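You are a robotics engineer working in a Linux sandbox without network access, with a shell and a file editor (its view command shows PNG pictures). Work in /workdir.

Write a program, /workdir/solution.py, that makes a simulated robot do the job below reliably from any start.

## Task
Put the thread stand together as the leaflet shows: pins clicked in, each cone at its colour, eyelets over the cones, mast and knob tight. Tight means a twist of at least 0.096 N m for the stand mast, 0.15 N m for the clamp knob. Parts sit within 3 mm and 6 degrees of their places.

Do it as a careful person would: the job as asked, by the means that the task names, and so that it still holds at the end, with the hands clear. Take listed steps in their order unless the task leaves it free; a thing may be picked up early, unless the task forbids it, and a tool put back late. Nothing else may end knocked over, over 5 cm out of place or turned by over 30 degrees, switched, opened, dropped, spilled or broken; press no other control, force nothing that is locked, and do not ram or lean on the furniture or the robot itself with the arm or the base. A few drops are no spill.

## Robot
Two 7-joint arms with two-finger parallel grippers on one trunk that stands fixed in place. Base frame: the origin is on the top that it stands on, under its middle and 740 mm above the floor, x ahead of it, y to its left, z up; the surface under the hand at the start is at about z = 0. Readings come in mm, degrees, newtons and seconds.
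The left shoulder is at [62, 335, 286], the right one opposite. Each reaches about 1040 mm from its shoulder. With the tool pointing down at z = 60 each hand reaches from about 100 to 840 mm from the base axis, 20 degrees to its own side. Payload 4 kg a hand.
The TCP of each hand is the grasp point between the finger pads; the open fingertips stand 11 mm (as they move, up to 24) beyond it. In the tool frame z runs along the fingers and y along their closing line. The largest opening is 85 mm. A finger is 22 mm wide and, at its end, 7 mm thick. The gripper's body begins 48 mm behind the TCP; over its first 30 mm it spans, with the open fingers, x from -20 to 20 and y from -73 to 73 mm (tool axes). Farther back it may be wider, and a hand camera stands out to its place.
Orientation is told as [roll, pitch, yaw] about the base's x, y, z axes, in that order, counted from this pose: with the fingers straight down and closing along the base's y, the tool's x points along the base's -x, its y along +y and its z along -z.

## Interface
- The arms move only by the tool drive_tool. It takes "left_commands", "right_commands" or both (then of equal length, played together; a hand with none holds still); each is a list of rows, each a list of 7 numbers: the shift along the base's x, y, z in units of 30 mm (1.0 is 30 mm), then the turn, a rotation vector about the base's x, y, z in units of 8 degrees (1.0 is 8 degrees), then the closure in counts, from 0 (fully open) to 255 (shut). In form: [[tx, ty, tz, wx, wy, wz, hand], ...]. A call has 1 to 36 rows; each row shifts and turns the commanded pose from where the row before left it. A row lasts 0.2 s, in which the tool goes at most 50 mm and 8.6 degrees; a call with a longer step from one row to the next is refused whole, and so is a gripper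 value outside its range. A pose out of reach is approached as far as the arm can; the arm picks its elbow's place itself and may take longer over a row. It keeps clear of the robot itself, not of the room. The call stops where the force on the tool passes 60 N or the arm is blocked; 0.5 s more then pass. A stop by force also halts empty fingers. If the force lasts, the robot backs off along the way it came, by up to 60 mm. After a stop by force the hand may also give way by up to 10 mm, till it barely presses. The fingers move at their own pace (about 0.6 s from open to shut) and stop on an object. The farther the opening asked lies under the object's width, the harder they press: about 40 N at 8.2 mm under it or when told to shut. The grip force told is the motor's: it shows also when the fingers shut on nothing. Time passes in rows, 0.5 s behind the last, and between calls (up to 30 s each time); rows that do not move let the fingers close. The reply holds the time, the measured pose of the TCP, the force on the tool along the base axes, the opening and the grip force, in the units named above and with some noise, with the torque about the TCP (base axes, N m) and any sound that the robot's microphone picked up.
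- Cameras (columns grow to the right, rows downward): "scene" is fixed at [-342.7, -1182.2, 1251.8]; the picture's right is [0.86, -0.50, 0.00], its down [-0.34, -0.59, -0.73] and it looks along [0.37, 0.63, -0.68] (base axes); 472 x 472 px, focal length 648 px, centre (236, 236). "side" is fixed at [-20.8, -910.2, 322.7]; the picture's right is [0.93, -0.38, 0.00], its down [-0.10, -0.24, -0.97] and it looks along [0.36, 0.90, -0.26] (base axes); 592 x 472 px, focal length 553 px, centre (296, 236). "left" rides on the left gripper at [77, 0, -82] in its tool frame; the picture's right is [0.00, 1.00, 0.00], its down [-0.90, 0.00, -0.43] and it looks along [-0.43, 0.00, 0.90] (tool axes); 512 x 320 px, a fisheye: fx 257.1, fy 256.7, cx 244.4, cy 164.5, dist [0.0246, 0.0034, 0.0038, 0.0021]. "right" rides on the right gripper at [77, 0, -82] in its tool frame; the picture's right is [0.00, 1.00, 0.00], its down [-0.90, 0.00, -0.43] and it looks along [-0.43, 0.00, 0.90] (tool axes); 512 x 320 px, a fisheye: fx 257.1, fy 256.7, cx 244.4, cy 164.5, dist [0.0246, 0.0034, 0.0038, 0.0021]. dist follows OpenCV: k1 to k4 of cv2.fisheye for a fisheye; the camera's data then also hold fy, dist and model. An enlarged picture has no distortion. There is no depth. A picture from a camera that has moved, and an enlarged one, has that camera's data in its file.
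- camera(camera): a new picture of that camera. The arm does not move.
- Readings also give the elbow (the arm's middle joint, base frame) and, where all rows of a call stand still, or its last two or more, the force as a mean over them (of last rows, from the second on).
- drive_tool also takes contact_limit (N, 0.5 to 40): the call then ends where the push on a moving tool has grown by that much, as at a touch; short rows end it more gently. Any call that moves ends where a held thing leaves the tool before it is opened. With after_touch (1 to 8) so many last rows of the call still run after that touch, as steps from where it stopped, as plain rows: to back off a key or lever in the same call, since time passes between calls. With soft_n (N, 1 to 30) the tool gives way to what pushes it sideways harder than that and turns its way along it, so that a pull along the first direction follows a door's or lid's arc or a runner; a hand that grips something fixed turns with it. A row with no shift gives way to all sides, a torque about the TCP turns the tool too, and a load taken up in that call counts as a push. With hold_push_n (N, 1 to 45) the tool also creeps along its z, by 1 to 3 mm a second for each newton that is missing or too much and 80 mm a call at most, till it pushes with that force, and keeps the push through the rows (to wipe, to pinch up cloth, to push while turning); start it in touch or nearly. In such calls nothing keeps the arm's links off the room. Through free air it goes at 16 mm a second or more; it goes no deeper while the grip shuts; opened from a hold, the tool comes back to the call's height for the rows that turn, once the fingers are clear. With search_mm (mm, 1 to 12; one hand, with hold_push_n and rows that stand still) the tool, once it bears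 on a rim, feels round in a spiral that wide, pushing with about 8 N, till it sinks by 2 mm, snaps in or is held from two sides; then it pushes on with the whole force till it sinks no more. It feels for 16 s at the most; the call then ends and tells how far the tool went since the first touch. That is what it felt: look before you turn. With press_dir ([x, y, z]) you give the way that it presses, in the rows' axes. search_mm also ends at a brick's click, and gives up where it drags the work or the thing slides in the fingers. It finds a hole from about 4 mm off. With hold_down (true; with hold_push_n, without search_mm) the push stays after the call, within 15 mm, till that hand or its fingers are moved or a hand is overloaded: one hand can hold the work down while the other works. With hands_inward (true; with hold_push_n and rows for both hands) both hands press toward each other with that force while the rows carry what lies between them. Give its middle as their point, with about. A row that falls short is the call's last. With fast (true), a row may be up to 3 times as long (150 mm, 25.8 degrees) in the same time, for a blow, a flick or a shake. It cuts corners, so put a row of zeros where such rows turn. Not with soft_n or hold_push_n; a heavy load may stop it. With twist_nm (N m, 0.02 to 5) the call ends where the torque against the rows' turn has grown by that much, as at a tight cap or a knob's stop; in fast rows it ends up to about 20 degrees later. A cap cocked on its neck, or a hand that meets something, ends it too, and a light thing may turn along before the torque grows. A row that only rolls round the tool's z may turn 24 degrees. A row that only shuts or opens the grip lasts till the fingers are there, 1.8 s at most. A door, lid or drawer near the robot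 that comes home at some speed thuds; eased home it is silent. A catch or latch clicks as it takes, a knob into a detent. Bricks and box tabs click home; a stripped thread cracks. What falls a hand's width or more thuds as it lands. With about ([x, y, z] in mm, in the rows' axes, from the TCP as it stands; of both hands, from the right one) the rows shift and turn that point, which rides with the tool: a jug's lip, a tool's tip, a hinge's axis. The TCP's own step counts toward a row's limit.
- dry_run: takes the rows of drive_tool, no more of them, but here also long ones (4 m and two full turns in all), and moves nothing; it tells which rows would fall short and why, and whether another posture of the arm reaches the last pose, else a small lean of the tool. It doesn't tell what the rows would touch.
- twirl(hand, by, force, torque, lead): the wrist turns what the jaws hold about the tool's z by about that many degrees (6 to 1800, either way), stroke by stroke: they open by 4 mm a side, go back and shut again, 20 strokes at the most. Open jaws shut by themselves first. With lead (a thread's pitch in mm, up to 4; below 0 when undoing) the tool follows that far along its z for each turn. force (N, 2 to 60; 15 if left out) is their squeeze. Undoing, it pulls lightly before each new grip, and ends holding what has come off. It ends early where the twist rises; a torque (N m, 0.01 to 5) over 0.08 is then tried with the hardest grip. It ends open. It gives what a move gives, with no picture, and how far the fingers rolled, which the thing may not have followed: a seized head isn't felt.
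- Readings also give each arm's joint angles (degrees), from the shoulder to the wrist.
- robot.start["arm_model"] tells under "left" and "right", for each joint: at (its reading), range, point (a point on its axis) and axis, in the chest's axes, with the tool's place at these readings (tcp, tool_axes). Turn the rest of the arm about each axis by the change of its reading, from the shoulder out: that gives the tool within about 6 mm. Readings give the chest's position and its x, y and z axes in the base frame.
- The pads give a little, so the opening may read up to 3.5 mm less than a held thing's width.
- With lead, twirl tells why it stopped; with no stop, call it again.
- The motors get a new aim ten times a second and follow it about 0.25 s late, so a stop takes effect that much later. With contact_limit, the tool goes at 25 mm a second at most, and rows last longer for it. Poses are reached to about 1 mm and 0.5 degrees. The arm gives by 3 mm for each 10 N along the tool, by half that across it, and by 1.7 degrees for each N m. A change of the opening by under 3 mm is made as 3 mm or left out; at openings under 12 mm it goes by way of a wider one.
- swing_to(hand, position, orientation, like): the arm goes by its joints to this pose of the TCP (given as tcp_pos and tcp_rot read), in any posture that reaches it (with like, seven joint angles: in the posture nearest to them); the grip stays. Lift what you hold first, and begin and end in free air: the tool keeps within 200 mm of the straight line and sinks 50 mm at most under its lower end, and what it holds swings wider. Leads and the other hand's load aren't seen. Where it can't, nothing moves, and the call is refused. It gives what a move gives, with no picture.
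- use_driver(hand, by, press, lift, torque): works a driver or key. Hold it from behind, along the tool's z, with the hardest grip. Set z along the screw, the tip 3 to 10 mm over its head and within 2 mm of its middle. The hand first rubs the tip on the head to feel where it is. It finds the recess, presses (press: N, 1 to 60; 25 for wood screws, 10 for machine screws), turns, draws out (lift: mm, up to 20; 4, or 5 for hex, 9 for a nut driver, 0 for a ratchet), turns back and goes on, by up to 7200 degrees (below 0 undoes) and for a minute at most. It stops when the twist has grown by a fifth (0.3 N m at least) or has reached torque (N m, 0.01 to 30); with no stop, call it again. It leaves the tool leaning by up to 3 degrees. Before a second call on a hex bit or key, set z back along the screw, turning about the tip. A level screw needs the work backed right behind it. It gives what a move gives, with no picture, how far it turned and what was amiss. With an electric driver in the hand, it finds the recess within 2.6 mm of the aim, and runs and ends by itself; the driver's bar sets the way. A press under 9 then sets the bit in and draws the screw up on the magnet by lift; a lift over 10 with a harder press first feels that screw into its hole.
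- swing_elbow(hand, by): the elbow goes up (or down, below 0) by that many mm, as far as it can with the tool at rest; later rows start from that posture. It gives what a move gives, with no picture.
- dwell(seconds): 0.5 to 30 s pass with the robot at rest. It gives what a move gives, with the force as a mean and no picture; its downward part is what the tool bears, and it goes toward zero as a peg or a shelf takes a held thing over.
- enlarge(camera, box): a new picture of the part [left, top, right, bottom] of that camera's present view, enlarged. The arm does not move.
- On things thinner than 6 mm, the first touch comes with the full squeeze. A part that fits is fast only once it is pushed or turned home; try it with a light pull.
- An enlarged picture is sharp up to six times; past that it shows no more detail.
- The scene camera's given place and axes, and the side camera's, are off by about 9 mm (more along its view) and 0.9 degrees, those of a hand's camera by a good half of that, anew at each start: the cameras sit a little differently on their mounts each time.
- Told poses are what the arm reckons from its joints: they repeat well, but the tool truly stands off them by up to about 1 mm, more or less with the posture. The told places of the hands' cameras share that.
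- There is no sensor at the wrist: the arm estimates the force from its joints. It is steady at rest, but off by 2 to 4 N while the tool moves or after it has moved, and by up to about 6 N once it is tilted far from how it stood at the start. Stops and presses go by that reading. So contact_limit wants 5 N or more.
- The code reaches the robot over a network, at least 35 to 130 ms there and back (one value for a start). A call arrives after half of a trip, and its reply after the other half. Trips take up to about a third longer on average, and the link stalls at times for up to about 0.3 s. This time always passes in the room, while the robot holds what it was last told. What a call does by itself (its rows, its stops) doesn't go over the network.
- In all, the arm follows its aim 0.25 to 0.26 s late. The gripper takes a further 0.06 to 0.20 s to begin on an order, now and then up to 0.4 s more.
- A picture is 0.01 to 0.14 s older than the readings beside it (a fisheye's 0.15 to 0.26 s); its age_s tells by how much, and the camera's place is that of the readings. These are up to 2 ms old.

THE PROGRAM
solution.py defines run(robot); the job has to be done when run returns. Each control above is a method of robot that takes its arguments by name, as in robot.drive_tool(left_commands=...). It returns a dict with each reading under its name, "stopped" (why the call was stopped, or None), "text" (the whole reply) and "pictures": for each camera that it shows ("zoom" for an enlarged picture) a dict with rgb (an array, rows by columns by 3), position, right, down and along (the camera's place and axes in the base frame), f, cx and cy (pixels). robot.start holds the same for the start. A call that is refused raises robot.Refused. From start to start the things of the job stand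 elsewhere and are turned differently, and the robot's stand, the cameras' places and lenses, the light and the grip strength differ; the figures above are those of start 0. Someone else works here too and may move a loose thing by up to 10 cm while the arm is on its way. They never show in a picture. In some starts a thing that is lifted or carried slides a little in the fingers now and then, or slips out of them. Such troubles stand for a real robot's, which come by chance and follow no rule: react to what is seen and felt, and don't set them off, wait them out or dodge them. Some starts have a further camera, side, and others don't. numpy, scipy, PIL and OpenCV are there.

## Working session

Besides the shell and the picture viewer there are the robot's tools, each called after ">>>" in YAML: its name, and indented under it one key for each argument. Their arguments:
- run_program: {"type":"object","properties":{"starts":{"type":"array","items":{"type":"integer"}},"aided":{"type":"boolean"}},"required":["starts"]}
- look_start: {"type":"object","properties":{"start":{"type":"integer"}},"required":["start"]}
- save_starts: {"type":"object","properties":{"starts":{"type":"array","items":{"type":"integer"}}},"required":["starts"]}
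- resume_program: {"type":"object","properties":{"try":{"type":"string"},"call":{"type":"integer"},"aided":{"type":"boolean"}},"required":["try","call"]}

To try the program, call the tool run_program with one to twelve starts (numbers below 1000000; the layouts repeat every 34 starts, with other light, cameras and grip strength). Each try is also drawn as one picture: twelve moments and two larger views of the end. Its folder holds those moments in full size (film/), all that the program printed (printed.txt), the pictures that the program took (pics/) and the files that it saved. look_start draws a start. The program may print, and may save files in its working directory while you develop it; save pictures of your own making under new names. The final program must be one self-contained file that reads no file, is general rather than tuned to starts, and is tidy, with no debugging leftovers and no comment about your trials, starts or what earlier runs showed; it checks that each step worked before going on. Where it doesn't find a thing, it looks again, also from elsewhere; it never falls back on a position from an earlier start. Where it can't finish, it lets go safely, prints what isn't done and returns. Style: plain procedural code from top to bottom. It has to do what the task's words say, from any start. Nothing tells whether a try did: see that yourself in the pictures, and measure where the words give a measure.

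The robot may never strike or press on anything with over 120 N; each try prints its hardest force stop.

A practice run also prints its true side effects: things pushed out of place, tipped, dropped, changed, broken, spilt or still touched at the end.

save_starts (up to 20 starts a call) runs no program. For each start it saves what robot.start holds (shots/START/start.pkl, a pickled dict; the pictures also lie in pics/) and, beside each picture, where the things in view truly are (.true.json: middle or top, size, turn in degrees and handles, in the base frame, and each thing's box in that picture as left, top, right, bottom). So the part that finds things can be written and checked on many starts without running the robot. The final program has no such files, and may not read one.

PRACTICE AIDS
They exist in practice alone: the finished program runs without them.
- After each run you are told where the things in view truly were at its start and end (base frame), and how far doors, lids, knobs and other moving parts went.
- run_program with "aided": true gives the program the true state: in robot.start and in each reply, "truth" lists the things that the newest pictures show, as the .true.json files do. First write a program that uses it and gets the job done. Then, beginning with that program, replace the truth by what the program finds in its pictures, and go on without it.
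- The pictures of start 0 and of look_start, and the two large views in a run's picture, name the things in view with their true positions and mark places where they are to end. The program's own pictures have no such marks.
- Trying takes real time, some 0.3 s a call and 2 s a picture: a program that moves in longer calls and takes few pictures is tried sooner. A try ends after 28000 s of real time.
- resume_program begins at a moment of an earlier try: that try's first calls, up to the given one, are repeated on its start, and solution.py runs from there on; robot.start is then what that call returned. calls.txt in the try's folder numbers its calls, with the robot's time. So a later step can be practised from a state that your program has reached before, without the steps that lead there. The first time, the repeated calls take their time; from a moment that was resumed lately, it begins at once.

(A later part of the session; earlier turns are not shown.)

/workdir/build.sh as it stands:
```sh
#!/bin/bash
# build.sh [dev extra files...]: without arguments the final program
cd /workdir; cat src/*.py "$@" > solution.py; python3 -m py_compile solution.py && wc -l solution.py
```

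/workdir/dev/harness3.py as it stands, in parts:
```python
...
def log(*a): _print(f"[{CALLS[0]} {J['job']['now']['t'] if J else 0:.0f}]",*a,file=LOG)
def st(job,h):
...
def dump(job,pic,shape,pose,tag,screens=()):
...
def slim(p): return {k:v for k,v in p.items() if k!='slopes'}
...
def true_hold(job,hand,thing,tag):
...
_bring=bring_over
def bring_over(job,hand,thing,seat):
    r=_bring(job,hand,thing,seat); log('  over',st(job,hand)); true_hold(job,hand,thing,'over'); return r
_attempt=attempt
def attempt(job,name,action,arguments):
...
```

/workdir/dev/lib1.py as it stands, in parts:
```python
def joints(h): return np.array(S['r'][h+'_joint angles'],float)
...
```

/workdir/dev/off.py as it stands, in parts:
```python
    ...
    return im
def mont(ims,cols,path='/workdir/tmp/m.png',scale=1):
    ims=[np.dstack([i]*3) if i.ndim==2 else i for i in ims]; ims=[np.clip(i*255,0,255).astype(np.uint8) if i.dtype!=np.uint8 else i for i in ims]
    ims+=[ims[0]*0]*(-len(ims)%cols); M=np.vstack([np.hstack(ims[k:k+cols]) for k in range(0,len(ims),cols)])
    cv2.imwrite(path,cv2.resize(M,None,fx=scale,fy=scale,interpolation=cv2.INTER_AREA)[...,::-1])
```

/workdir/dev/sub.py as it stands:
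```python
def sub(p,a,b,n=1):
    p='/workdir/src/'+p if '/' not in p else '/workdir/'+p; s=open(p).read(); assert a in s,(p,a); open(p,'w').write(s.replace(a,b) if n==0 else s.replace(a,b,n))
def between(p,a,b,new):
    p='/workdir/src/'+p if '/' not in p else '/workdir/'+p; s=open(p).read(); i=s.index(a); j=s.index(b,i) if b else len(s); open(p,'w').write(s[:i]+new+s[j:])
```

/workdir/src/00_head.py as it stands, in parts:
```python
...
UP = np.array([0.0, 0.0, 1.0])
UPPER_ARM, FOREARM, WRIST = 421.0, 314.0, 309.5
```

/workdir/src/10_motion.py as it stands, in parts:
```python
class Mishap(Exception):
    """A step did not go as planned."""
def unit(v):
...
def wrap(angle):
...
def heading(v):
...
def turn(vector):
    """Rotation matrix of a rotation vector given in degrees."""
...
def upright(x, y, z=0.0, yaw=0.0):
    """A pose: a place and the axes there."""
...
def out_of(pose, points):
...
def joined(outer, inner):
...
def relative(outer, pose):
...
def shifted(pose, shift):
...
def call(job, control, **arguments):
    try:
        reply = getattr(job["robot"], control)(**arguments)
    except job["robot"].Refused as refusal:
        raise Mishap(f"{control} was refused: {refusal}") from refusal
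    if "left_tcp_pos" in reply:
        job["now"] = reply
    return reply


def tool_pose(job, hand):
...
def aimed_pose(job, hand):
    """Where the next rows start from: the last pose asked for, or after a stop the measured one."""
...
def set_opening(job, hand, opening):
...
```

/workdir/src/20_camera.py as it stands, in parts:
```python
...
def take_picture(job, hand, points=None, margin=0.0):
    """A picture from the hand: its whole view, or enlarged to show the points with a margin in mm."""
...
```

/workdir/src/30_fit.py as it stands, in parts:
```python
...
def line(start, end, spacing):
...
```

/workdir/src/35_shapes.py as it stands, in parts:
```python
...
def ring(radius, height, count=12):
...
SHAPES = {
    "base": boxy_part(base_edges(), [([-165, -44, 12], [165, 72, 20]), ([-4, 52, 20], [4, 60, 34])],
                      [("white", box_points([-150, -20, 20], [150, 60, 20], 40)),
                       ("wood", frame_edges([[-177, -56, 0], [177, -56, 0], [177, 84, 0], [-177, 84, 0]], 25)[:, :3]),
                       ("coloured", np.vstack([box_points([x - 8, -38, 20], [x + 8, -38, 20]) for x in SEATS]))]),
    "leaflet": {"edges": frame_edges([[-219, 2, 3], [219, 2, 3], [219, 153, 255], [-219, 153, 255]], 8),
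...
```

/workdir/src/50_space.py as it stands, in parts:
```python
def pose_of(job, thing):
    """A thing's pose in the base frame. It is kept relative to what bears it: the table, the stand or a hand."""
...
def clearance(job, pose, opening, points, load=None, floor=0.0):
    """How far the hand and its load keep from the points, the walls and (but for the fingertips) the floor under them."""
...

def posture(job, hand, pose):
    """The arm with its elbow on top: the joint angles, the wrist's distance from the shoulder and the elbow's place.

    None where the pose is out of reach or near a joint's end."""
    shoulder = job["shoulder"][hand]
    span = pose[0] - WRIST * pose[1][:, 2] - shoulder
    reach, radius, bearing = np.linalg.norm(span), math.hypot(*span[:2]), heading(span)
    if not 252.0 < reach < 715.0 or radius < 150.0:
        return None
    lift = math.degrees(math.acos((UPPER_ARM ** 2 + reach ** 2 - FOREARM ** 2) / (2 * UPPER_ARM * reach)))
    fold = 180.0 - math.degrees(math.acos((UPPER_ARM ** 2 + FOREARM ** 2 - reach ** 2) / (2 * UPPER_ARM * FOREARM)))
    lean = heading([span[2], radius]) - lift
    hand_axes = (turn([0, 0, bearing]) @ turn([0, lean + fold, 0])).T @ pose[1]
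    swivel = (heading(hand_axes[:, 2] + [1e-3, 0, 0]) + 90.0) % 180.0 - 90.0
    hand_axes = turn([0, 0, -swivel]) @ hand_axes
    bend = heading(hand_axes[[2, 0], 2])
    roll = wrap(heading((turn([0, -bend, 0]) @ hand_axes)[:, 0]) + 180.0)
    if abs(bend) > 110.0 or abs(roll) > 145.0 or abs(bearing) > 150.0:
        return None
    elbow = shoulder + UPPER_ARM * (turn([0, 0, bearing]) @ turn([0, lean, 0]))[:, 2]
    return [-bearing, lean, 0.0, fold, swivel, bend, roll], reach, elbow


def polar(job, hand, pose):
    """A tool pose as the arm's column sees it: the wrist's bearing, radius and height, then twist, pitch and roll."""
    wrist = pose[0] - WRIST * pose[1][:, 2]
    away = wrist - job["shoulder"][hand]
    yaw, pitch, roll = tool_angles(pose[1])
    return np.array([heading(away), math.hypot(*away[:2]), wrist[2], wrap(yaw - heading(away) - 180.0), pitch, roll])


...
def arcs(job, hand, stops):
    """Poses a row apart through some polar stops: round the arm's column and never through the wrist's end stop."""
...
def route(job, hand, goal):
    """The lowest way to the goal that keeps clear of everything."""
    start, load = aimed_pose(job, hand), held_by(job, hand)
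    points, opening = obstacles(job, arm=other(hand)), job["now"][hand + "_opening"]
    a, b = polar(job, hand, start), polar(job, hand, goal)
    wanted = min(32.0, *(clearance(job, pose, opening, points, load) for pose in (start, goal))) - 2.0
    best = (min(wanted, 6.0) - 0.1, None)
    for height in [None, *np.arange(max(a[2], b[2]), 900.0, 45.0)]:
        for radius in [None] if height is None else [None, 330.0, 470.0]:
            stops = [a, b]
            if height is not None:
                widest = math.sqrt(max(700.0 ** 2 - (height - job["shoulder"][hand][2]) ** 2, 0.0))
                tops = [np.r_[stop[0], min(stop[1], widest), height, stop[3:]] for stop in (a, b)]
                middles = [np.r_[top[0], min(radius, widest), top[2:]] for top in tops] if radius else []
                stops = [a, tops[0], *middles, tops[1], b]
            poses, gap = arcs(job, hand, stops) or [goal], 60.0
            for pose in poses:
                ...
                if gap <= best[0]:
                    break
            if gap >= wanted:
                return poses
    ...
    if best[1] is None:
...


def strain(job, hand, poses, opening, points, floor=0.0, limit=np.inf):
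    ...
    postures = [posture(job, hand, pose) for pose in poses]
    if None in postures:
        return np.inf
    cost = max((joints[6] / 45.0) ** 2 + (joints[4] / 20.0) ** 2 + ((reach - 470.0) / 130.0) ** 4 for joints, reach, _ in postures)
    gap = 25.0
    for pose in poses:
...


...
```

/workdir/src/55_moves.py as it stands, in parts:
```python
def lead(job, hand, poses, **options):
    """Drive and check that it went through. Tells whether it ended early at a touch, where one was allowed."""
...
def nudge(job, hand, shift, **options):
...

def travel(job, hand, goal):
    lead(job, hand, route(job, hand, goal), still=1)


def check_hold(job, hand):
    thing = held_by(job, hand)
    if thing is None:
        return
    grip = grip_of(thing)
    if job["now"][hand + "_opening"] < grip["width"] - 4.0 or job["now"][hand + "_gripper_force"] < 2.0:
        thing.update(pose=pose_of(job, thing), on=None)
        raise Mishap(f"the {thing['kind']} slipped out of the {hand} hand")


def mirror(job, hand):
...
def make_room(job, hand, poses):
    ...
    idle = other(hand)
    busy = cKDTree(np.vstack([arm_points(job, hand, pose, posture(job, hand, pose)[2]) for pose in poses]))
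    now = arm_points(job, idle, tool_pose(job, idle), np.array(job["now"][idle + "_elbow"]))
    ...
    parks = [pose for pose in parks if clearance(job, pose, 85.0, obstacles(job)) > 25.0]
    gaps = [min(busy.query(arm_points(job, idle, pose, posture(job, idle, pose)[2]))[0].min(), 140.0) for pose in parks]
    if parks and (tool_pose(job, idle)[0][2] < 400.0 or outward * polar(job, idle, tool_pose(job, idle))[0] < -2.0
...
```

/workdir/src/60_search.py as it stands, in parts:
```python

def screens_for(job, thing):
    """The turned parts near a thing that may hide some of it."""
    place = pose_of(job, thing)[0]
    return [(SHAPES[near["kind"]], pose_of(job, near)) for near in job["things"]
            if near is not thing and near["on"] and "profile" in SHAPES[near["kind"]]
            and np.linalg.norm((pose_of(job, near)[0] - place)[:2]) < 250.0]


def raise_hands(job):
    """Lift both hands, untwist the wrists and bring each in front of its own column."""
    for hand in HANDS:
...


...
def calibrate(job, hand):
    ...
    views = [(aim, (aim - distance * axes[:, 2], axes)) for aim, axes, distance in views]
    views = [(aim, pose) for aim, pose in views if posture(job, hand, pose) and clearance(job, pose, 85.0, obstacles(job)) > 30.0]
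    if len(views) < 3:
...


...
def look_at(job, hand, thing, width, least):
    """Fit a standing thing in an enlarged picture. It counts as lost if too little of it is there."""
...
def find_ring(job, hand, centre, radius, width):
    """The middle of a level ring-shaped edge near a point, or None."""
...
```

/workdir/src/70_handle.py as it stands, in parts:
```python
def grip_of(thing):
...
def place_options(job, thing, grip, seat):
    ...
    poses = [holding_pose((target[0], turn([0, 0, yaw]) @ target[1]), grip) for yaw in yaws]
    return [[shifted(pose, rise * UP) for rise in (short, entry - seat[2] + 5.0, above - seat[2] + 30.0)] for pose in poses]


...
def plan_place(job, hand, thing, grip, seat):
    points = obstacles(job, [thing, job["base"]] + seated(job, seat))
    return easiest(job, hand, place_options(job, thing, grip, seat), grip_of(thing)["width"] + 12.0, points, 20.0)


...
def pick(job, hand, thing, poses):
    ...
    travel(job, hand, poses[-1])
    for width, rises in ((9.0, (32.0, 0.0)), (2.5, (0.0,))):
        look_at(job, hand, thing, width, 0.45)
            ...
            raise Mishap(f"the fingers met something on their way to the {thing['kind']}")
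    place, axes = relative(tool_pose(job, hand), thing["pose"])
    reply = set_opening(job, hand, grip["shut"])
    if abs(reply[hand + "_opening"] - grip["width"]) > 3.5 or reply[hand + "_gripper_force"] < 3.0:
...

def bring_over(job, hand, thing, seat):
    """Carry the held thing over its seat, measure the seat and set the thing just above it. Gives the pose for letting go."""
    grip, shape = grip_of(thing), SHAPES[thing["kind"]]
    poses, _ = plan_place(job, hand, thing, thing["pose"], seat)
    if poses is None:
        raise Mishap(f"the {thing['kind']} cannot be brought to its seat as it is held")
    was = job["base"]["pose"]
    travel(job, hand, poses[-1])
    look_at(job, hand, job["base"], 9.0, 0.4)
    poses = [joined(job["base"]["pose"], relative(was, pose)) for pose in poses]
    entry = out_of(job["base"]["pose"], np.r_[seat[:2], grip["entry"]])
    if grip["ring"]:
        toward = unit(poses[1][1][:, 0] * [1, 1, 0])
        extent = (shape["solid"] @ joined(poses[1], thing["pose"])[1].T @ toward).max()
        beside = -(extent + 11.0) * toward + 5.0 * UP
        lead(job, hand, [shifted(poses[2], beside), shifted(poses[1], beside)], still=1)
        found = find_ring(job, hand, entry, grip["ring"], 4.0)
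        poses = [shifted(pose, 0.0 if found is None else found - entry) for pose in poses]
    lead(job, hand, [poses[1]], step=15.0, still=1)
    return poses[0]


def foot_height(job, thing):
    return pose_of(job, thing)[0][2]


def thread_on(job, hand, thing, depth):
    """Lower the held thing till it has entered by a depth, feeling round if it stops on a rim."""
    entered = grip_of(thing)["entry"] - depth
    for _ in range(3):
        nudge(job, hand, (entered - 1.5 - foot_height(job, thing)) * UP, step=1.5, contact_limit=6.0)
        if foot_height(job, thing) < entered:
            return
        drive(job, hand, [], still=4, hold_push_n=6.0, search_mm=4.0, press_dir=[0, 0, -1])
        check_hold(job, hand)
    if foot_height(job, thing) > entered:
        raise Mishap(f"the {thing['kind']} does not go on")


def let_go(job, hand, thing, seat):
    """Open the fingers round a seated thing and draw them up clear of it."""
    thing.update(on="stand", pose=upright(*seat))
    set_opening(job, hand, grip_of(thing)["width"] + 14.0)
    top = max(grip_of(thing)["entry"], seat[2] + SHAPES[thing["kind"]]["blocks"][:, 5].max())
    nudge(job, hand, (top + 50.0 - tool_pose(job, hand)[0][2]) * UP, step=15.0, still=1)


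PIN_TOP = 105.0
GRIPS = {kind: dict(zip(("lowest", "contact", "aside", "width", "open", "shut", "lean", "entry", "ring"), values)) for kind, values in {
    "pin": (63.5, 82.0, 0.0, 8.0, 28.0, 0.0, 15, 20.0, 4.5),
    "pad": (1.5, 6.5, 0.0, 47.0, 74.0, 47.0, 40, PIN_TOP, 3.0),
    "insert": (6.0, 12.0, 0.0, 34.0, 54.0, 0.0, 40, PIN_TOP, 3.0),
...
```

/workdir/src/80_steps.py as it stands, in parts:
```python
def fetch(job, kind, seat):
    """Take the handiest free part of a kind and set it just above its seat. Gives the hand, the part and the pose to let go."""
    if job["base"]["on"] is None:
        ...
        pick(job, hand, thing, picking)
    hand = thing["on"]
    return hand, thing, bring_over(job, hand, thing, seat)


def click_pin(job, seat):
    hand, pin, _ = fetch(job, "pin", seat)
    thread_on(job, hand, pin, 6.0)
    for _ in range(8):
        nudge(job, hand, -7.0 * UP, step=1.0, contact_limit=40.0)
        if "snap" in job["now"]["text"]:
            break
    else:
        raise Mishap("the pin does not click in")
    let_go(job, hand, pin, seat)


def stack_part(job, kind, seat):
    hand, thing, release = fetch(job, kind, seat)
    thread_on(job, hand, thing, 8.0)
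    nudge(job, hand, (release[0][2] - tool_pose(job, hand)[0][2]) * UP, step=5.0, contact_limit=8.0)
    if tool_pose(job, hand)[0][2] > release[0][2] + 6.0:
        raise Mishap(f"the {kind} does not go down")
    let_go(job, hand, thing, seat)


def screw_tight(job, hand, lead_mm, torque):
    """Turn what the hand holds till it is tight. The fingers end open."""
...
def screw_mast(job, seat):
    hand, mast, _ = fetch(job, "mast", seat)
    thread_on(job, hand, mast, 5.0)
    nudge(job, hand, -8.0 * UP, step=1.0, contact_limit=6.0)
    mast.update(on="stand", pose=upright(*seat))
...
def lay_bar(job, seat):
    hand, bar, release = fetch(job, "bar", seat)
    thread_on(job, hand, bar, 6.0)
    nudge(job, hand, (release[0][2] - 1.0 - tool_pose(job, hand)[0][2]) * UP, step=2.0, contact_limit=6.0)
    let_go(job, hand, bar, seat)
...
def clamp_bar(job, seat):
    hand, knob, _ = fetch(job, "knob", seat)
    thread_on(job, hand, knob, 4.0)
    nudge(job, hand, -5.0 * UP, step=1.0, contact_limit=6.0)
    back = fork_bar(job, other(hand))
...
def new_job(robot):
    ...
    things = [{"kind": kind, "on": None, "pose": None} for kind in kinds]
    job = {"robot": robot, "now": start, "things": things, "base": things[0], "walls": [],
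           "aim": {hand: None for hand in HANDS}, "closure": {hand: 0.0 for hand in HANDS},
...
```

```bash
cd /workdir && L(){ grep -v -E "spot|mount" runs/$1/log.txt | sed -E "s/stopped in row ([0-9]+) \([a-z]+ hand\): the force on the tool changed by as much.*/touch@\1/" | cut -c1-200; }; L 021_start2 | sed -n '/pad at the red/,$p' | head -62; echo; L 021_start9 | sed -n 3,30p;  echo; L 021_start35 | sed -n 2,14p
```

```text
[148 268] ===== the pad at the red mark
[148 268] PICK pad right [ 626.  -294.5    0. ] yaw,pitch [180.  -0.]
[150 272] fit pad [ 625.8 -295.9    0. ] 0.0 d [-0.3 -1.4  0. ] share 0.94
[151 278]    drive r [ 626.2 -295.8   21. ] [  -0.2   -0.1 -180. ] F[-0.4  0.1  0.5] op 74.0/0.0 q[1, 52, -2, 79, 2, 48, -5] []
[152 278] fit pad [ 625.8 -296.1    0. ] 0.0 d [ 0.  -0.3  0. ] share 0.99
[153 279]    drive r [ 626.3 -295.8   21.3] [  -0.2   -0.1 -180. ] F[-0.4  0.1  0.6] op 74.0/0.0 q[1, 52, -2, 79, 2, 48, -5] []
[156 284]   picked r [ 626.2 -296.   123.5] [  -0.3    0.1 -180. ] F[-0.3  0.6  0.2] op 49.1/6.8 q[1, 44, -3, 75, 2, 60, -4] grip [-0.5  0.  21.3]
[157 284] TRUE lifted pad off in tool [-0.7  1.1  1.7] tilt 0
[159 290] fit base [319.7  81.2   0. ] -90.2 d [-1.8 -0.   0. ] share 0.97
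[161 291] fit ring [320.8 201.4 105. ] 0.0 d [0.6 0.3 0. ] share 1.00
[162 292]   over r [321.9 201.9 129. ] [  -0.1   -0.3 -120.4] F[-1.2  1.   0.8] op 49.1/7.0 q[55, 48, -17, 67, 13, 66, -13]
[163 292] TRUE over pad off in tool [-1.   1.1  1.2] tilt 0
[164 294]    drive r [322.1 202.5 126.5] [  -0.1   -0.3 -120.4] F[-0.9  1.5  2.1] op 49.1/7.3 q[55, 49, -17, 67, 13, 66, -13] ['touch@6
[165 314]    drive r [323.8 200.5  78.1] [  -2.1   -1.1 -120.2] F[-1.5  2.8  1.6] op 49.7/7.5 q[53, 52, -17, 69, 13, 60, -11] ['the right tool went since the first touch: [2.2, -1.7, -48.3]']
[166 315]    drive r [324.3 200.6  80.7] [  -2.1   -1.  -120.2] F[-0.9  1.9  2.3] op 49.7/7.7 q[53, 52, -17, 69, 13, 61, -11] ['touch@4
[167 317]    drive r [323.4 200.3  66.5] [  -2.1   -1.2 -120.2] F[-1.4  1.9  0.2] op 49.7/7.7 q[54, 53, -17, 69, 13, 59, -11] ['touch@5
[167 317] PRINT the pad at the red mark: the pad does not go down
[168 318]    drive r [322.  201.4 158.3] [  -0.1    0.  -120.3] F[-0.1  0.4  1.7] op 49.7/7.6 q[55, 46, -17, 65, 13, 69, -12] ['heard: pop']
[169 318] fit base [320.4  81.4   0. ] -90.3 d [0.7 0.2 0. ] share 0.99
[171 320] fit ring [322.2 203.4 105. ] 0.0 d [1.2 2.  0. ] share 0.00
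[172 321]   over r [322.5 201.6 132.7] [  -0.1   -0.1 -120.3] F[-1.  0.  1.] op 49.1/7.7 q[55, 48, -16, 67, 13, 66, -12]
[173 321] TRUE over pad off in tool [-1.1  0.4 -0.1] tilt 1
[174 324]    drive r [322.4 201.9 116.8] [  -0.1   -0.1 -120.3] F[-0.8  1.   1.6] op 49.1/6.6 q[55, 49, -16, 68, 13, 64, -12] []
[175 327]    drive r [322.6 201.7  60.6] [  -0.1   -0.1 -120.3] F[-0.1  0.8  0.4] op 49.1/6.8 q[55, 53, -15, 71, 14, 57, -13] []
[177 331] ===== the pad at the green mark
[177 331] PICK pad right [ 354.3 -181.1    0. ] yaw,pitch [-150.   -0.]
[179 335] fit pad [ 354.5 -182.3    0. ] 0.0 d [ 0.2 -1.1  0. ] share 0.95
[180 340]    drive r [ 355.4 -183.    24.2] [   0.     0.  -150.2] F[-0.2  1.3  1.1] op 73.6/0.1 q[22, 34, -4, 128, 8, 17, -4] []
[181 340] fit pad [ 354.5 -182.3    0. ] 0.0 d [-0.  -0.1  0. ] share 1.00
[182 341]    drive r [ 355.6 -182.9   24.5] [   0.     0.  -150.2] F[-0.2  1.3  1.1] op 73.6/0.0 q[22, 34, -4, 128, 8, 17, -4] []
[185 346]   picked r [ 355.6 -182.8  126.4] [   0.     0.1 -150.2] F[-1.4  0.5 -0.8] op 49.7/6.3 q[19, 19, -9, 122, 4, 38, -1] grip [-0.7 -0.  24.5]
[186 346] TRUE lifted pad off in tool [-1.3  0.2  1.4] tilt 0
[188 350] fit base [321.1  81.3   0. ] -90.3 d [ 0.7 -0.1  0. ] share 0.98
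[190 351] fit ring [321.5 121.6 105. ] 0.0 d [0.2 0.3 0. ] share 1.00
[191 352]   over r [323.  121.9 135.2] [   0.2    0.1 -120.7] F[-1.5  0.8  0. ] op 49.7/6.4 q[49, 39, -16, 84, 12, 57, -10]
[192 352] TRUE over pad off in tool [-1.   0.9  1.2] tilt 0
[193 354]    drive r [323.1 122.5 131. ] [   0.1    0.1 -120.7] F[-1.2  1.1  0.9] op 49.7/5.9 q[49, 39, -16, 84, 12, 57, -10] ['touch@7
[194 372]    drive r [323.7 121.1 130.7] [  -0.2    0.1 -120.8] F[-2.4  1.   6. ] op 50.1/7.1 q[49, 39, -16, 85, 12, 56, -10] ['the right tool went since the first touch: [0.8, -1.4, -0.3]']
[195 373]    drive r [323.6 122.4 129.1] [  -0.2   -0.1 -120.8] F[-1.9  0.7  1.3] op 49.7/6.2 q[49, 40, -16, 84, 12, 57, -10] ['touch@5
[196 384]    drive r [324.3 120.5  74.8] [  -1.    -0.5 -120.7] F[-1.4  1.9  1.3] op 49.7/6.1 q[49, 44, -16, 87, 13, 50, -10] ['the right tool went since the first touch: [0.3, -0.7, -53.1]']
[197 386]    drive r [324.3 120.7  86.9] [  -0.9   -0.3 -120.7] F[-0.2  2.   2.3] op 49.7/5.4 q[49, 43, -16, 87, 13, 51, -10] ['touch@10
[198 388]    drive r [323.7 120.8  78.4] [  -0.9   -0.5 -120.7] F[-0.9  1.1  0.4] op 49.7/6.4 q[49, 44, -16, 87, 13, 50, -10] ['touch@4
[198 388] PRINT the pad at the green mark: the pad does not go down
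[199 389]    drive r [322.1 121.6 160.5] [   0.     0.  -120.5] F[-0.9  1.7  0.2] op 49.7/6.7 q[49, 37, -17, 82, 11, 61, -9] ['heard: pop']
[200 389] fit base [320.6  81.1   0. ] -90.3 d [-0.5 -0.1  0. ] share 0.99
[202 390] fit ring [324.8 119.2 105. ] 0.0 d [ 3.9 -2.   0. ] share 0.35
[203 392]   over r [321.9 121.6 134.3] [   0.    -0.1 -120.5] F[-0.9  0.7  0.3] op 49.7/7.1 q[49, 39, -16, 84, 12, 57, -10]
[204 392] TRUE over pad off in tool [-0.6  0.9 -0.7] tilt 1
[205 395]    drive r [322.1 121.3 121.1] [   0.     0.  -120.5] F[-1.1  1.7  0.2] op 49.7/6.3 q[50, 40, -16, 85, 12, 55, -10] []
[206 398]    drive r [321.4 121.3  60. ] [   0.    -0.1 -120.5] F[-0.5  1.7  0.8] op 49.7/6.8 q[50, 45, -14, 88, 14, 47, -11] []
[208 401] ===== the pad at the yellow mark
[210 406]    swing l [379.4 446.1 430.5] [  -0.1   -0.4 -160.1] F[-0.1 -0.4  0.7] op 85.2/0.1 q[-15, 3, 5, 79, 0, 96, 0] []
[211 412] PICK pad left [ 290.4 -291.3    0. ] yaw,pitch [105.  -0.]
[212 417]    drive l [278.7 -37.1 522.3] [  0.1   1.2 116.1] F[ 1.2 -1.  -0.2] op 74.4/0.0 q[62, 20, 7, 41, -3, 117, 6] ['left hand out of reach, approached as far as the arm can: row 24 (row 24: join
[213 418] PRINT the pad at the yellow mark: the left hand fell short
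[213 418] PICK pad left [ 290.4 -291.3    0. ] yaw,pitch [105.  -0.]
[214 420] PRINT the pad at the yellow mark: the left hand fell short
[214 420] PICK pad left [ 290.4 -291.3    0. ] yaw,pitch [105.  -0.]
[215 421] PRINT the pad at the yellow mark: the left hand fell short
[215 421] PICK pad left [ 290.4 -291.3    0. ] yaw,pitch [105.  -0.]
[216 422] PRINT the pad at the yellow mark: the left hand fell short
[216 422] PICK pad left [ 290.4 -291.3    0. ] yaw,pitch [105.  -0.]

[59 108] PICK pin right [ 495.1 -209.8    6. ] yaw,pitch [-90.  -0.]
[61 112] fit pin [ 494.4 -209.3    6. ] -90.1 d [-0.7  0.5  0. ] share 0.71
[62 118]    drive r [ 494.7 -209.8   94.7] [  0.1  -0.1 -90. ] F[-0.1 -0.6  1.8] op 27.5/0.0 q[-10, 41, -41, 101, 34, 50, 43] []
[63 118] fit pin [ 494.6 -209.1    6. ] -90.1 d [0.2 0.1 0. ] share 0.69
[64 119]    drive r [ 494.9 -209.9   95. ] [  0.1  -0.1 -90. ] F[-0.1 -0.6  1.8] op 27.5/0.1 q[-10, 41, -41, 101, 34, 50, 43] []
[67 123]   picked r [ 495.2 -209.8  197.4] [  0.2   0.  -90.1] F[-0.4  0.4 -0.3] op 8.1/31.8 q[-14, 33, -46, 94, 26, 64, 50] grip [ 0.9 -0.  89. ]
[68 123] TRUE lifted pin off in tool [-1.  -0.4  0.4] tilt 0
[70 127] fit base [271.9 -14.7   0. ] -107.1 d [-1.   0.7  0. ] share 0.99
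[72 128] fit ring [308.2  99.2  20. ] 0.0 d [ 0.9 -0.8  0. ] share 1.00
[73 129]   over r [308.1  98.7 114.5] [   0.2   -0.1 -121.6] F[-0.9 -1.5  1.6] op 8.1/32.2 q[40, 41, -32, 91, 26, 55, -23]
[74 129] TRUE over pin off in tool [-1.4  0.1  0.5] tilt 0
[75 132]    drive r [308.   99.  103.2] [   0.    -0.1 -121.6] F[-2.1 -0.5  3.8] op 8.1/31.9 q[40, 42, -32, 92, 26, 53, -23] []
[76 148]    drive r [310.8 100.8  94.7] [  -0.8   -0.5 -122.4] F[-1.2  2.7  1.1] op 8.1/31.5 q[40, 43, -31, 91, 25, 52, -22] ['the right tool went since the first touch: [2.8, 2.1, -5.7]', 'heard: sna
[77 149]    drive r [310.4 100.5  95. ] [  -0.7   -0.6 -122.4] F[-0.8  1.6 -0.5] op 8.1/31.4 q[40, 43, -31, 91, 25, 53, -22] ['touch@4
[78 151]    drive r [311.1 101.8  94.4] [  -0.7   -0.7 -122.4] F[-2.1 -2.2 12.4] op 8.1/31.8 q[40, 43, -31, 91, 25, 53, -22] []
[79 153]    drive r [311.4 101.8  93.3] [  -0.7   -0.4 -122.4] F[-3.5 -5.8 23. ] op 8.1/32.4 q[40, 43, -31, 91, 25, 52, -23] []
[80 155]    drive r [311.9 102.8  88.4] [  -0.7   -0.3 -122.4] F[-3.  -7.  27.3] op 8.1/31.9 q[40, 44, -30, 91, 26, 51, -23] []
[81 157]    drive r [312.4 103.7  81.2] [  -0.7   -0.2 -122.3] F[-3.3 -3.7 25.9] op 8.1/31.7 q[41, 44, -30, 91, 26, 50, -23] []
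[82 159]    drive r [312.6 104.2  74.3] [  -0.7   -0.2 -122.4] F[-3.4 -4.  26. ] op 8.1/31.3 q[41, 45, -30, 92, 26, 50, -23] []
[83 161]    drive r [312.5 104.7  67.4] [  -0.6   -0.1 -122.4] F[-2.2 -3.4 27.8] op 8.1/32.2 q[41, 46, -29, 92, 27, 49, -24] []
[84 163]    drive r [312.4 104.8  59. ] [  -0.6   -0.1 -122.4] F[-1.6 -3.2 25. ] op 8.1/31.2 q[41, 46, -29, 92, 27, 48, -24] []
[85 165]    drive r [312.4 105.1  56.2] [  -0.5   -0.2 -122.3] F[-3.4 -5.2 31.8] op 8.1/31.1 q[42, 47, -28, 92, 27, 47, -24] []
[85 165] PRINT the pin at the red mark: the pin does not click in
[86 166]    drive r [308.1 100.2 152.9] [   0.1   -0.1 -121.9] F[-1.8  0.7  1.1] op 7.6/31.3 q[40, 38, -32, 88, 22, 59, -20] ['heard: pop']
[87 166] fit base [269.3 -20.    0. ] -106.6 d [-2.6 -5.3  0. ] share 0.93
[89 168] fit ring [303.9  94.7  20. ] 0.0 d [ 0.3 -0.3  0. ] share 1.00
[90 169]   over r [304.   94.1 113.3] [   0.    -0.2 -121.4] F[ 0.  -1.6  0.7] op 7.6/32.2 q[40, 40, -31, 92, 25, 54, -22]
[91 169] TRUE over pin off in tool [ -6.7   0.  -37.7] tilt 2

[59 93] ===== the pin at the red mark
[60 110] PICK pin right [ 448.  -158.4    6. ] yaw,pitch [-90.  -0.]
[62 113] fit pin [ 445.8 -164.8    6. ] -90.6 d [-2.2 -6.4  0. ] share 0.43
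[62 113] PRINT the pin at the red mark: the pin is not where it was
[64 118]    swing r [ 379.1 -213.5  430.1] [   0.    -0.2 -160.1] F[ 0.2 -0.1 -0.7] op 28.1/0.1 q[16, 4, -3, 79, 0, 96, 0] []
[64 118] PICK pin right [ 447.5 -203.4    6. ] yaw,pitch [-90.  -0.]
[66 121] fit pin [ 446.5 -210.1    6. ] -90.6 d [-1.1 -6.7  0. ] share 0.41
[66 121] PRINT the pin at the red mark: the pin is not where it was
[66 121] PICK pin right [ 447.1 -248.4    6. ] yaw,pitch [-90.  -0.]
[68 123] fit pin [ 446.4 -249.2    6. ] -90.6 d [-0.7 -0.8  0. ] share 0.68
[69 128]    drive r [ 447.7 -250.    93.5] [ -0.1   0.4 -90.1] F[ 0.2  0.4 -1.3] op 28.1/0.1 q[6, 29, -6, 113, 4, 37, 74] []
[70 128] fit pin [ 445.8 -249.3    6. ] -90.6 d [-0.6 -0.1  0. ] share 0.67
[71 129]    drive r [ 446.9 -249.7   93.5] [ -0.1   0.4 -90. ] F[ 0.5 -1.3 -1.6] op 28.1/0.0 q[6, 29, -6, 113, 4, 37, 74] []
```

```bash
cd /workdir && cat > dev/m.py <<'E'
import sys,cv2,numpy as np,glob
fs=[f for a in sys.argv[3:] for f in sorted(glob.glob(a))]; cols=int(sys.argv[1]); S=int(sys.argv[2]); ims=[]
for f in fs:
    im=cv2.imread(f); k=S/max(im.shape[:2]); im=cv2.resize(im,None,fx=k,fy=k,interpolation=cv2.INTER_AREA); c=np.zeros((S,S,3),np.uint8); c[:im.shape[0],:im.shape[1]]=im[:S,:S]
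    cv2.putText(c,f.split('start')[-1][:22],(3,12),0,0.42,(0,255,255)); ims.append(c)
ims+=[ims[0]*0]*(-len(ims)%cols); cv2.imwrite('/workdir/tmp/m.png',np.vstack([np.hstack(ims[k:k+cols]) for k in range(0,len(ims),cols)]))
E
python3 dev/m.py 4 380 runs/021_start35/o06[268]_pin.jpg runs/021_start35/o070_pin.jpg runs/021_start2/o15[027]_*.jpg runs/021_start2/o163_*.jpg runs/021_start9/o0{68,72,74,91}_*.jpg
```

```text
(no output)
```

View /workdir/tmp/m.png

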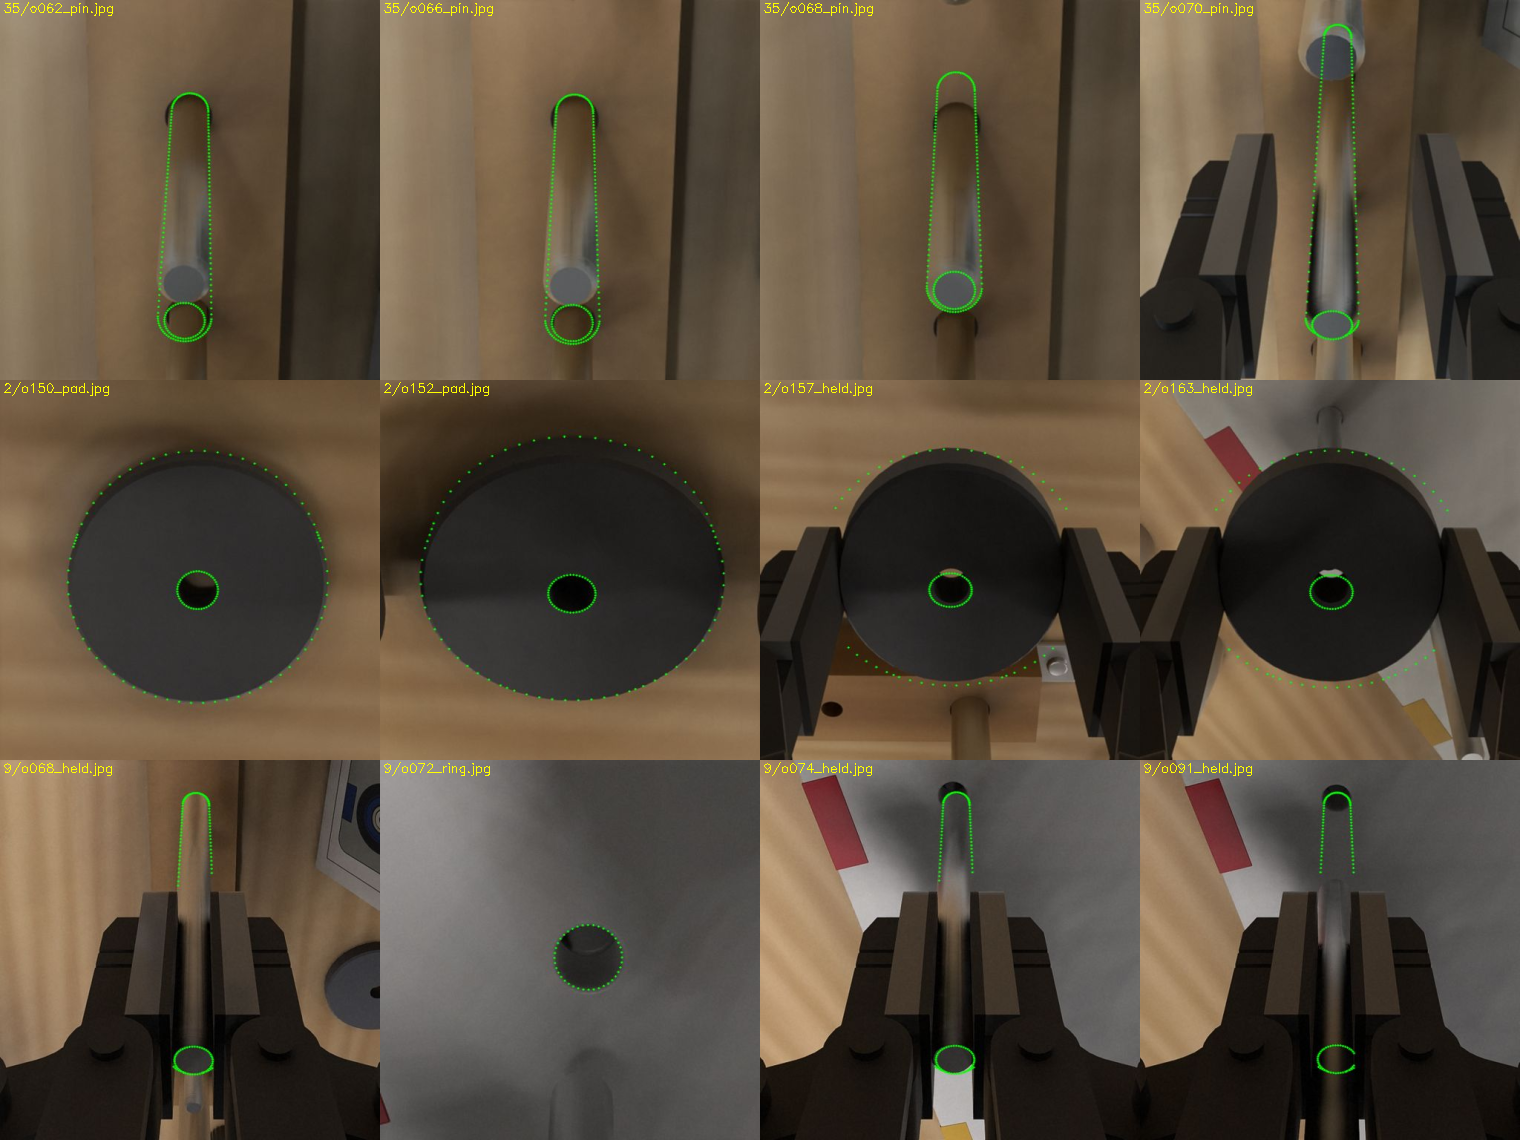

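```bash
cd /workdir
cat > dev/L <<'E'
#!/bin/bash
grep -v -E "spot|mount" /workdir/runs/$1/log.txt | sed -E "s/stopped in row ([0-9]+) \([a-z]+ hand\): the force on the tool changed by as much[^'\"]*/touch@\1/; s/ +/ /g; s/\[ /[/g" | cut -c1-${W:-190}
E
chmod +x dev/L; python3 - <<'E'
exec(open('/workdir/dev/sub.py').read())
between('50_space.py','def posture(','def polar(','''def posture(job, hand, pose):
    """The arm with its elbow on top: its joint angles, the elbow's place, and the slack (mm) to the limits of its reach."""
    shoulder = job["shoulder"][hand]
    span = pose[0] - WRIST * pose[1][:, 2] - shoulder
    reach, radius, bearing = np.linalg.norm(span), math.hypot(*span[:2]), heading(span)
    lift, fold = np.degrees(np.arccos(np.clip([(UPPER_ARM ** 2 + reach ** 2 - FOREARM ** 2) / (2 * UPPER_ARM * reach),
                                               (reach ** 2 - UPPER_ARM ** 2 - FOREARM ** 2) / (2 * UPPER_ARM * FOREARM)], -1, 1)))
    lean = heading([span[2], radius]) - lift
    hand_axes = (turn([0, 0, bearing]) @ turn([0, lean + fold, 0])).T @ pose[1]
    swivel = (heading(hand_axes[:, 2] + [1e-3, 0, 0]) + 90.0) % 180.0 - 90.0
    hand_axes = turn([0, 0, -swivel]) @ hand_axes
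    bend = heading(hand_axes[[2, 0], 2])
    roll = wrap(heading((turn([0, -bend, 0]) @ hand_axes)[:, 0]) + 180.0)
    slack = min(reach - 252.0, 715.0 - reach, radius - 150.0, 3 * min(110.0 - abs(bend), 145.0 - abs(roll), 150.0 - abs(bearing)))
    elbow = shoulder + UPPER_ARM * (turn([0, 0, bearing]) @ turn([0, lean, 0]))[:, 2]
    return np.array([-bearing, lean, 0.0, fold, swivel, bend, roll]), elbow, slack


''')
between('50_space.py','    best = (min(wanted, 6.0)','            if gap >= wanted','''    tightest = min(0.0, posture(job, hand, start)[2], posture(job, hand, goal)[2]) - 4.0
    best = (min(wanted, 6.0) - 0.1, None)
    for height in [None, *np.arange(min(a[2], b[2]), 900.0, 35.0)]:
        for radius in [None] if height is None else [None, 330.0, 470.0]:
            stops = [a, b]
            if height is not None:
                widest = np.interp(height, [300.0, 500.0, 600.0, 700.0, 800.0, 900.0], [710.0, 660.0, 570.0, 470.0, 340.0, 160.0])
                tops = [np.r_[stop[0], min(stop[1], widest), height, stop[3:]] for stop in (a, b)]
                middles = [np.r_[top[0], min(radius, widest), top[2:]] for top in tops] if radius else []
                stops = [a, tops[0], *middles, tops[1], b]
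            poses, gap = arcs(job, hand, stops) or [goal], 60.0
            for pose in poses:
                gap = min(gap, clearance(job, pose, opening, points, load) if posture(job, hand, pose)[2] > tightest else -99.0)
                if gap <= best[0]:
                    break
''')
between('50_space.py','    if None in postures','    gap = 25.0','''    if min(slack for _, _, slack in postures) < 0.0:
        return np.inf
    cost = max((joints[6] / 45.0) ** 2 + (joints[4] / 20.0) ** 2 + ((joints[3] - 95.0) / 30.0) ** 4 for joints, _, _ in postures)
''')
sub('55_moves.py','posture(job, hand, pose)[2]','posture(job, hand, pose)[1]')
sub('55_moves.py','posture(job, idle, pose)[2]','posture(job, idle, pose)[1]')
sub('60_search.py','if posture(job, hand, pose) and','if posture(job, hand, pose)[2] > 0.0 and')
sub('55_moves.py','''def travel(job, hand, goal):
    lead(job, hand, route(job, hand, goal), still=1)
''','''def travel(job, hand, goal):
    job["aim"][hand] = None
    lead(job, hand, route(job, hand, goal), still=1)


def settle(job, hand, pose, point=np.zeros(3)):
    """Correct the tool, which is near the pose, till a point in its frame is where that pose puts it."""
    for _ in range(4):
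        miss = out_of(tool_pose(job, hand), point) - out_of(pose, point)
        if np.linalg.norm(miss * [1.0, 1.0, 0.5]) < 0.35:
            return
        job["aim"][hand] = shifted(pose, miss)
        lead(job, hand, [pose], still=1)
''')
sub('10_motion.py','''        job["now"] = reply
''','''        job["now"] = reply
    job["heard"] += " ".join(line for line in reply["text"].splitlines() if line.startswith("heard"))
''')
sub('80_steps.py','"walls": [],','"walls": [], "heard": "",')
between('60_search.py','def screens_for','def raise_hands','''def screens_for(job, thing):
    """The turned parts near a thing that may hide some of it, and the wood round the foot of what stands in the rack."""
    place = pose_of(job, thing)[0]
    screens = [(SHAPES[near["kind"]], pose_of(job, near)) for near in job["things"]
               if near is not thing and near["on"] and "round" in SHAPES[near["kind"]]
               and np.linalg.norm((pose_of(job, near)[0] - place)[:2]) < 250.0]
    return screens + [({"profile": [(20, 0), (20, 32)]}, upright(*place[:2]))] * (thing["on"] == "rack")


''')
sub('70_handle.py','''    for width, rises in ((9.0, (32.0, 0.0)), (2.5, (0.0,))):''','''    for width, rises in ((4.0 if thing["on"] == "rack" else 9.0, (32.0, 0.0)), (2.5, (0.0,))):''')
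sub('70_handle.py','''    place, axes = relative(tool_pose(job, hand), thing["pose"])
''','''    settle(job, hand, grasp)
    place, axes = relative(tool_pose(job, hand), thing["pose"])
''')
between('70_handle.py','def bring_over','def let_go','''def bring_over(job, hand, thing, seat):
    """Carry the held thing to its seat and measure that. Gives the tool's poses just above the entry and for letting go."""
    grip, shape = grip_of(thing), SHAPES[thing["kind"]]
    poses, _ = plan_place(job, hand, thing, thing["pose"], seat)
    if poses is None:
        raise Mishap(f"the {thing['kind']} cannot be brought to its seat as it is held")
    was = job["base"]["pose"]
    travel(job, hand, poses[-1])
    look_at(job, hand, job["base"], 9.0, 0.4)
    release, over, high = (joined(job["base"]["pose"], relative(was, pose)) for pose in poses)
    entry, lean = out_of(job["base"]["pose"], np.r_[seat[:2], grip["entry"]]), np.zeros(3)
    if grip["ring"]:
        toward = unit(over[1][:, 0] * [1, 1, 0])
        extent = (shape["solid"] @ joined(over, thing["pose"])[1].T @ toward).max()
        beside = -(extent + 11.0) * toward + 6.0 * UP
        lead(job, hand, [shifted(high, beside), shifted(over, beside)], still=1)
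        found = find_ring(job, hand, entry, grip["ring"], 4.0)
        lean = lean if found is None else found - entry
        lead(job, hand, [shifted(over, lean + 6.0 * UP)], step=15.0)
    share = np.interp(joined(release, thing["pose"])[0][2], [0.0, PIN_TOP], [0.3, 1.0]) if grip["entry"] == PIN_TOP else 1.0
    return shifted(over, lean), shifted(release, share * lean)


def thread_on(job, hand, thing, over, depth):
    """Lower the held thing till it has entered by some depth. Where it meets a rim, try gently a little to the side."""
    for aside in np.vstack([np.zeros(3), ring(1.5, 0, 6), ring(3.0, 0, 10)]):
        start = shifted(over, aside)
        lead(job, hand, [start], step=10.0, still=1)
        settle(job, hand, start, thing["pose"][0])
        nudge(job, hand, -(HOVER + depth) * UP, step=1.0, still=1, contact_limit=5.0)
        if pose_of(job, thing)[0][2] < grip_of(thing)["entry"] - 3.0:
            return
        nudge(job, hand, (start[0][2] - aimed_pose(job, hand)[0][2]) * UP)
    raise Mishap(f"the {thing['kind']} does not go on")


''')
sub('70_handle.py','entry - seat[2] + 5.0,','entry - seat[2] + HOVER,')
sub('70_handle.py','PIN_TOP = 105.0','PIN_TOP, HOVER = 105.0, 3.5')
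sub('70_handle.py','"pad": (1.5, 6.5, 0.0, 47.0, 74.0, 47.0,','"pad": (1.5, 6.5, 0.0, 48.5, 74.0, 46.0,')
between('80_steps.py','    hand = thing["on"]\n','def screw_tight','''    hand = thing["on"]
    over, release = bring_over(job, hand, thing, seat)
    job["heard"] = ""
    thread_on(job, hand, thing, over, {"knob": 5.0, "mast": 7.0}.get(kind, 8.0))
    return hand, thing, release


def click_pin(job, seat):
    hand, pin, _ = fetch(job, "pin", seat)
    for _ in range(24):
        if "snap" in job["heard"] or job["now"][hand + "_force"][2] > 50.0:
            break
        nudge(job, hand, -3.0 * UP, step=1.0, contact_limit=30.0)
    nudge(job, hand, -1.5 * UP, step=1.0, contact_limit=30.0)
    let_go(job, hand, pin, seat)
    if "snap" not in job["heard"]:
        raise Mishap("the pin does not click in")


def stack_part(job, kind, seat):
    hand, thing, release = fetch(job, kind, seat)
    lead(job, hand, [release], step=5.0, still=1, contact_limit=6.0)
    let_go(job, hand, thing, seat)


''')
sub('80_steps.py','''    thread_on(job, hand, mast, 5.0)
    nudge(job, hand, -8.0''','''    nudge(job, hand, -6.0''')
sub('80_steps.py','''    thread_on(job, hand, bar, 6.0)
''','')
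sub('80_steps.py','''    thread_on(job, hand, knob, 4.0)
''','')
sub('80_steps.py','''Take the handiest free part of a kind and set it just above its seat.''','''Take the handiest free part of a kind and start it into its seat.''')
sub('70_handle.py','''    set_opening(job, hand, grip_of(thing)["width"] + 14.0)
    top = max(grip_of(thing)["entry"], seat[2] + SHAPES[thing["kind"]]["blocks"][:, 5].max())
    nudge(job, hand, (top + 50.0 - tool_pose(job, hand)[0][2]) * UP, step=15.0, still=1)''','''    nudge(job, hand, max(0.0, tool_pose(job, hand)[0][2] - aimed_pose(job, hand)[0][2]) * UP, contact_limit=40.0)
    set_opening(job, hand, grip_of(thing)["open"] - 4.0)
    top = max(grip_of(thing)["entry"], seat[2] + SHAPES[thing["kind"]]["blocks"][:, 5].max())
    nudge(job, hand, (top + 60.0 - aimed_pose(job, hand)[0][2]) * UP, step=15.0, still=1)''')
sub('70_handle.py','grip_of(thing)["width"] + 12.0, points, 20.0)','grip_of(thing)["open"] - 4.0, points, 20.0)')
sub('dev/harness3.py','''    r=_bring(job,hand,thing,seat); log('  over',st(job,hand)); true_hold(job,hand,thing,'over'); return r''','''    r=_bring(job,hand,thing,seat); log('  over',r[0][0],'release',r[1][0]); true_hold(job,hand,thing,'over'); return r''')
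sub('dev/harness3.py','''_attempt=attempt''','''_let=let_go
def let_go(job,hand,thing,seat):
    _let(job,hand,thing,seat)
    if 'truth' in job['robot'].start:
        P=pose_of(job,thing); pic=take_picture(job,hand,out_of(P,SHAPES[thing['kind']]['solid']),15); dump(job,pic,SHAPES[thing['kind']],P,'left',screens_for(job,thing))
        pickle.dump(dict(pic=slim(pic),mount=job['mount'],kind=thing['kind'],pose=P,screens=screens_for(job,thing)),open(f'left{CALLS[0]:03d}.pkl','wb'))
_attempt=attempt''')
E
python3 dev/t7.py 2>&1 | sed 's/np.float64//g; s/array//g' && ./build.sh dev/harness3.py
```

```text
_start0 pin r7 pin r4 pin r4 pin r23 pad l1 pad r3 pad r3 pad l36p10 ins l0 ins l1 ins r1 ins r23 red l0 gre l0 yel l22p-5 blu l2 mas r0 bar r4 kno r0 [(3.0), (5.0), inf, inf] 4
start15 pin r4 pin r2 pin r2 pin r22 pad r4 pad l4 pad l5 pad l5 ins r3 ins l5 ins r5 ins r15 red l5 gre l7 yel l3 blu l0 mas r3 bar l8 kno LOST [(8.0), inf, inf, (14.0)] 4
start29 pin r2 pin r2 pin r3 pin r24 pad r1 pad r2 pad l1 pad l4 ins l7 ins l7 ins r10 ins l18 red l4 gre l2 yel l28p-10 blu l4 mas r0 bar r7 kno Noneinf [(12.0), inf, inf, (20.0)] 3
start30 pin r4 pin r0 pin r6 pin r26 pad r1 pad l1 pad r4 pad r7 ins l0 ins l0 ins l6 ins r9 red l2 gre l0 yel r1 blu r5 mas r0 bar r9 kno Noneinf [(12.0), inf, inf, (7.0)] 3
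start35 pin r2 pin r3 pin r3 pin r23 pad l5 pad l10 pad l12 pad l25 ins r0 ins l10 ins r19p-5 ins l53p-30 red l3 gre r13 yel r7 blu l0 mas r1 bar r9 kno r3 [(10.0), inf, inf, (14.0)] 7
_start5 pin l2 pin l3 pin l3 pin l23 pad r0 pad r4 pad LOST pad LOST ins l0 ins l1 ins l11 ins r46p15 red r52p25 gre r3 yel l20 blu r28p10 mas l1 bar l2 kno l80 [inf, (9.0), inf, (9.0)] 4
start52 pin r3 pin r3 pin r4 pin r23 pad r2 pad r3 pad l5 pad r23 ins l0 ins l1 ins r1 ins l9 red l0 gre l0 yel l2 blu l2 mas r0 bar l5 kno r0 [inf, inf, (5.0), (3.0)] 4
_start9 pin r3 pin r3 pin r4 pin r26 pad l2 pad r3 pad r8 pad r25p-5 ins r0 ins l2 ins l3 ins r14 red l1 gre l1 yel l22p-5 blu l0 mas r0 bar l2 kno r0 [(8.0), inf, inf, inf] 3
1375 solution.py
```

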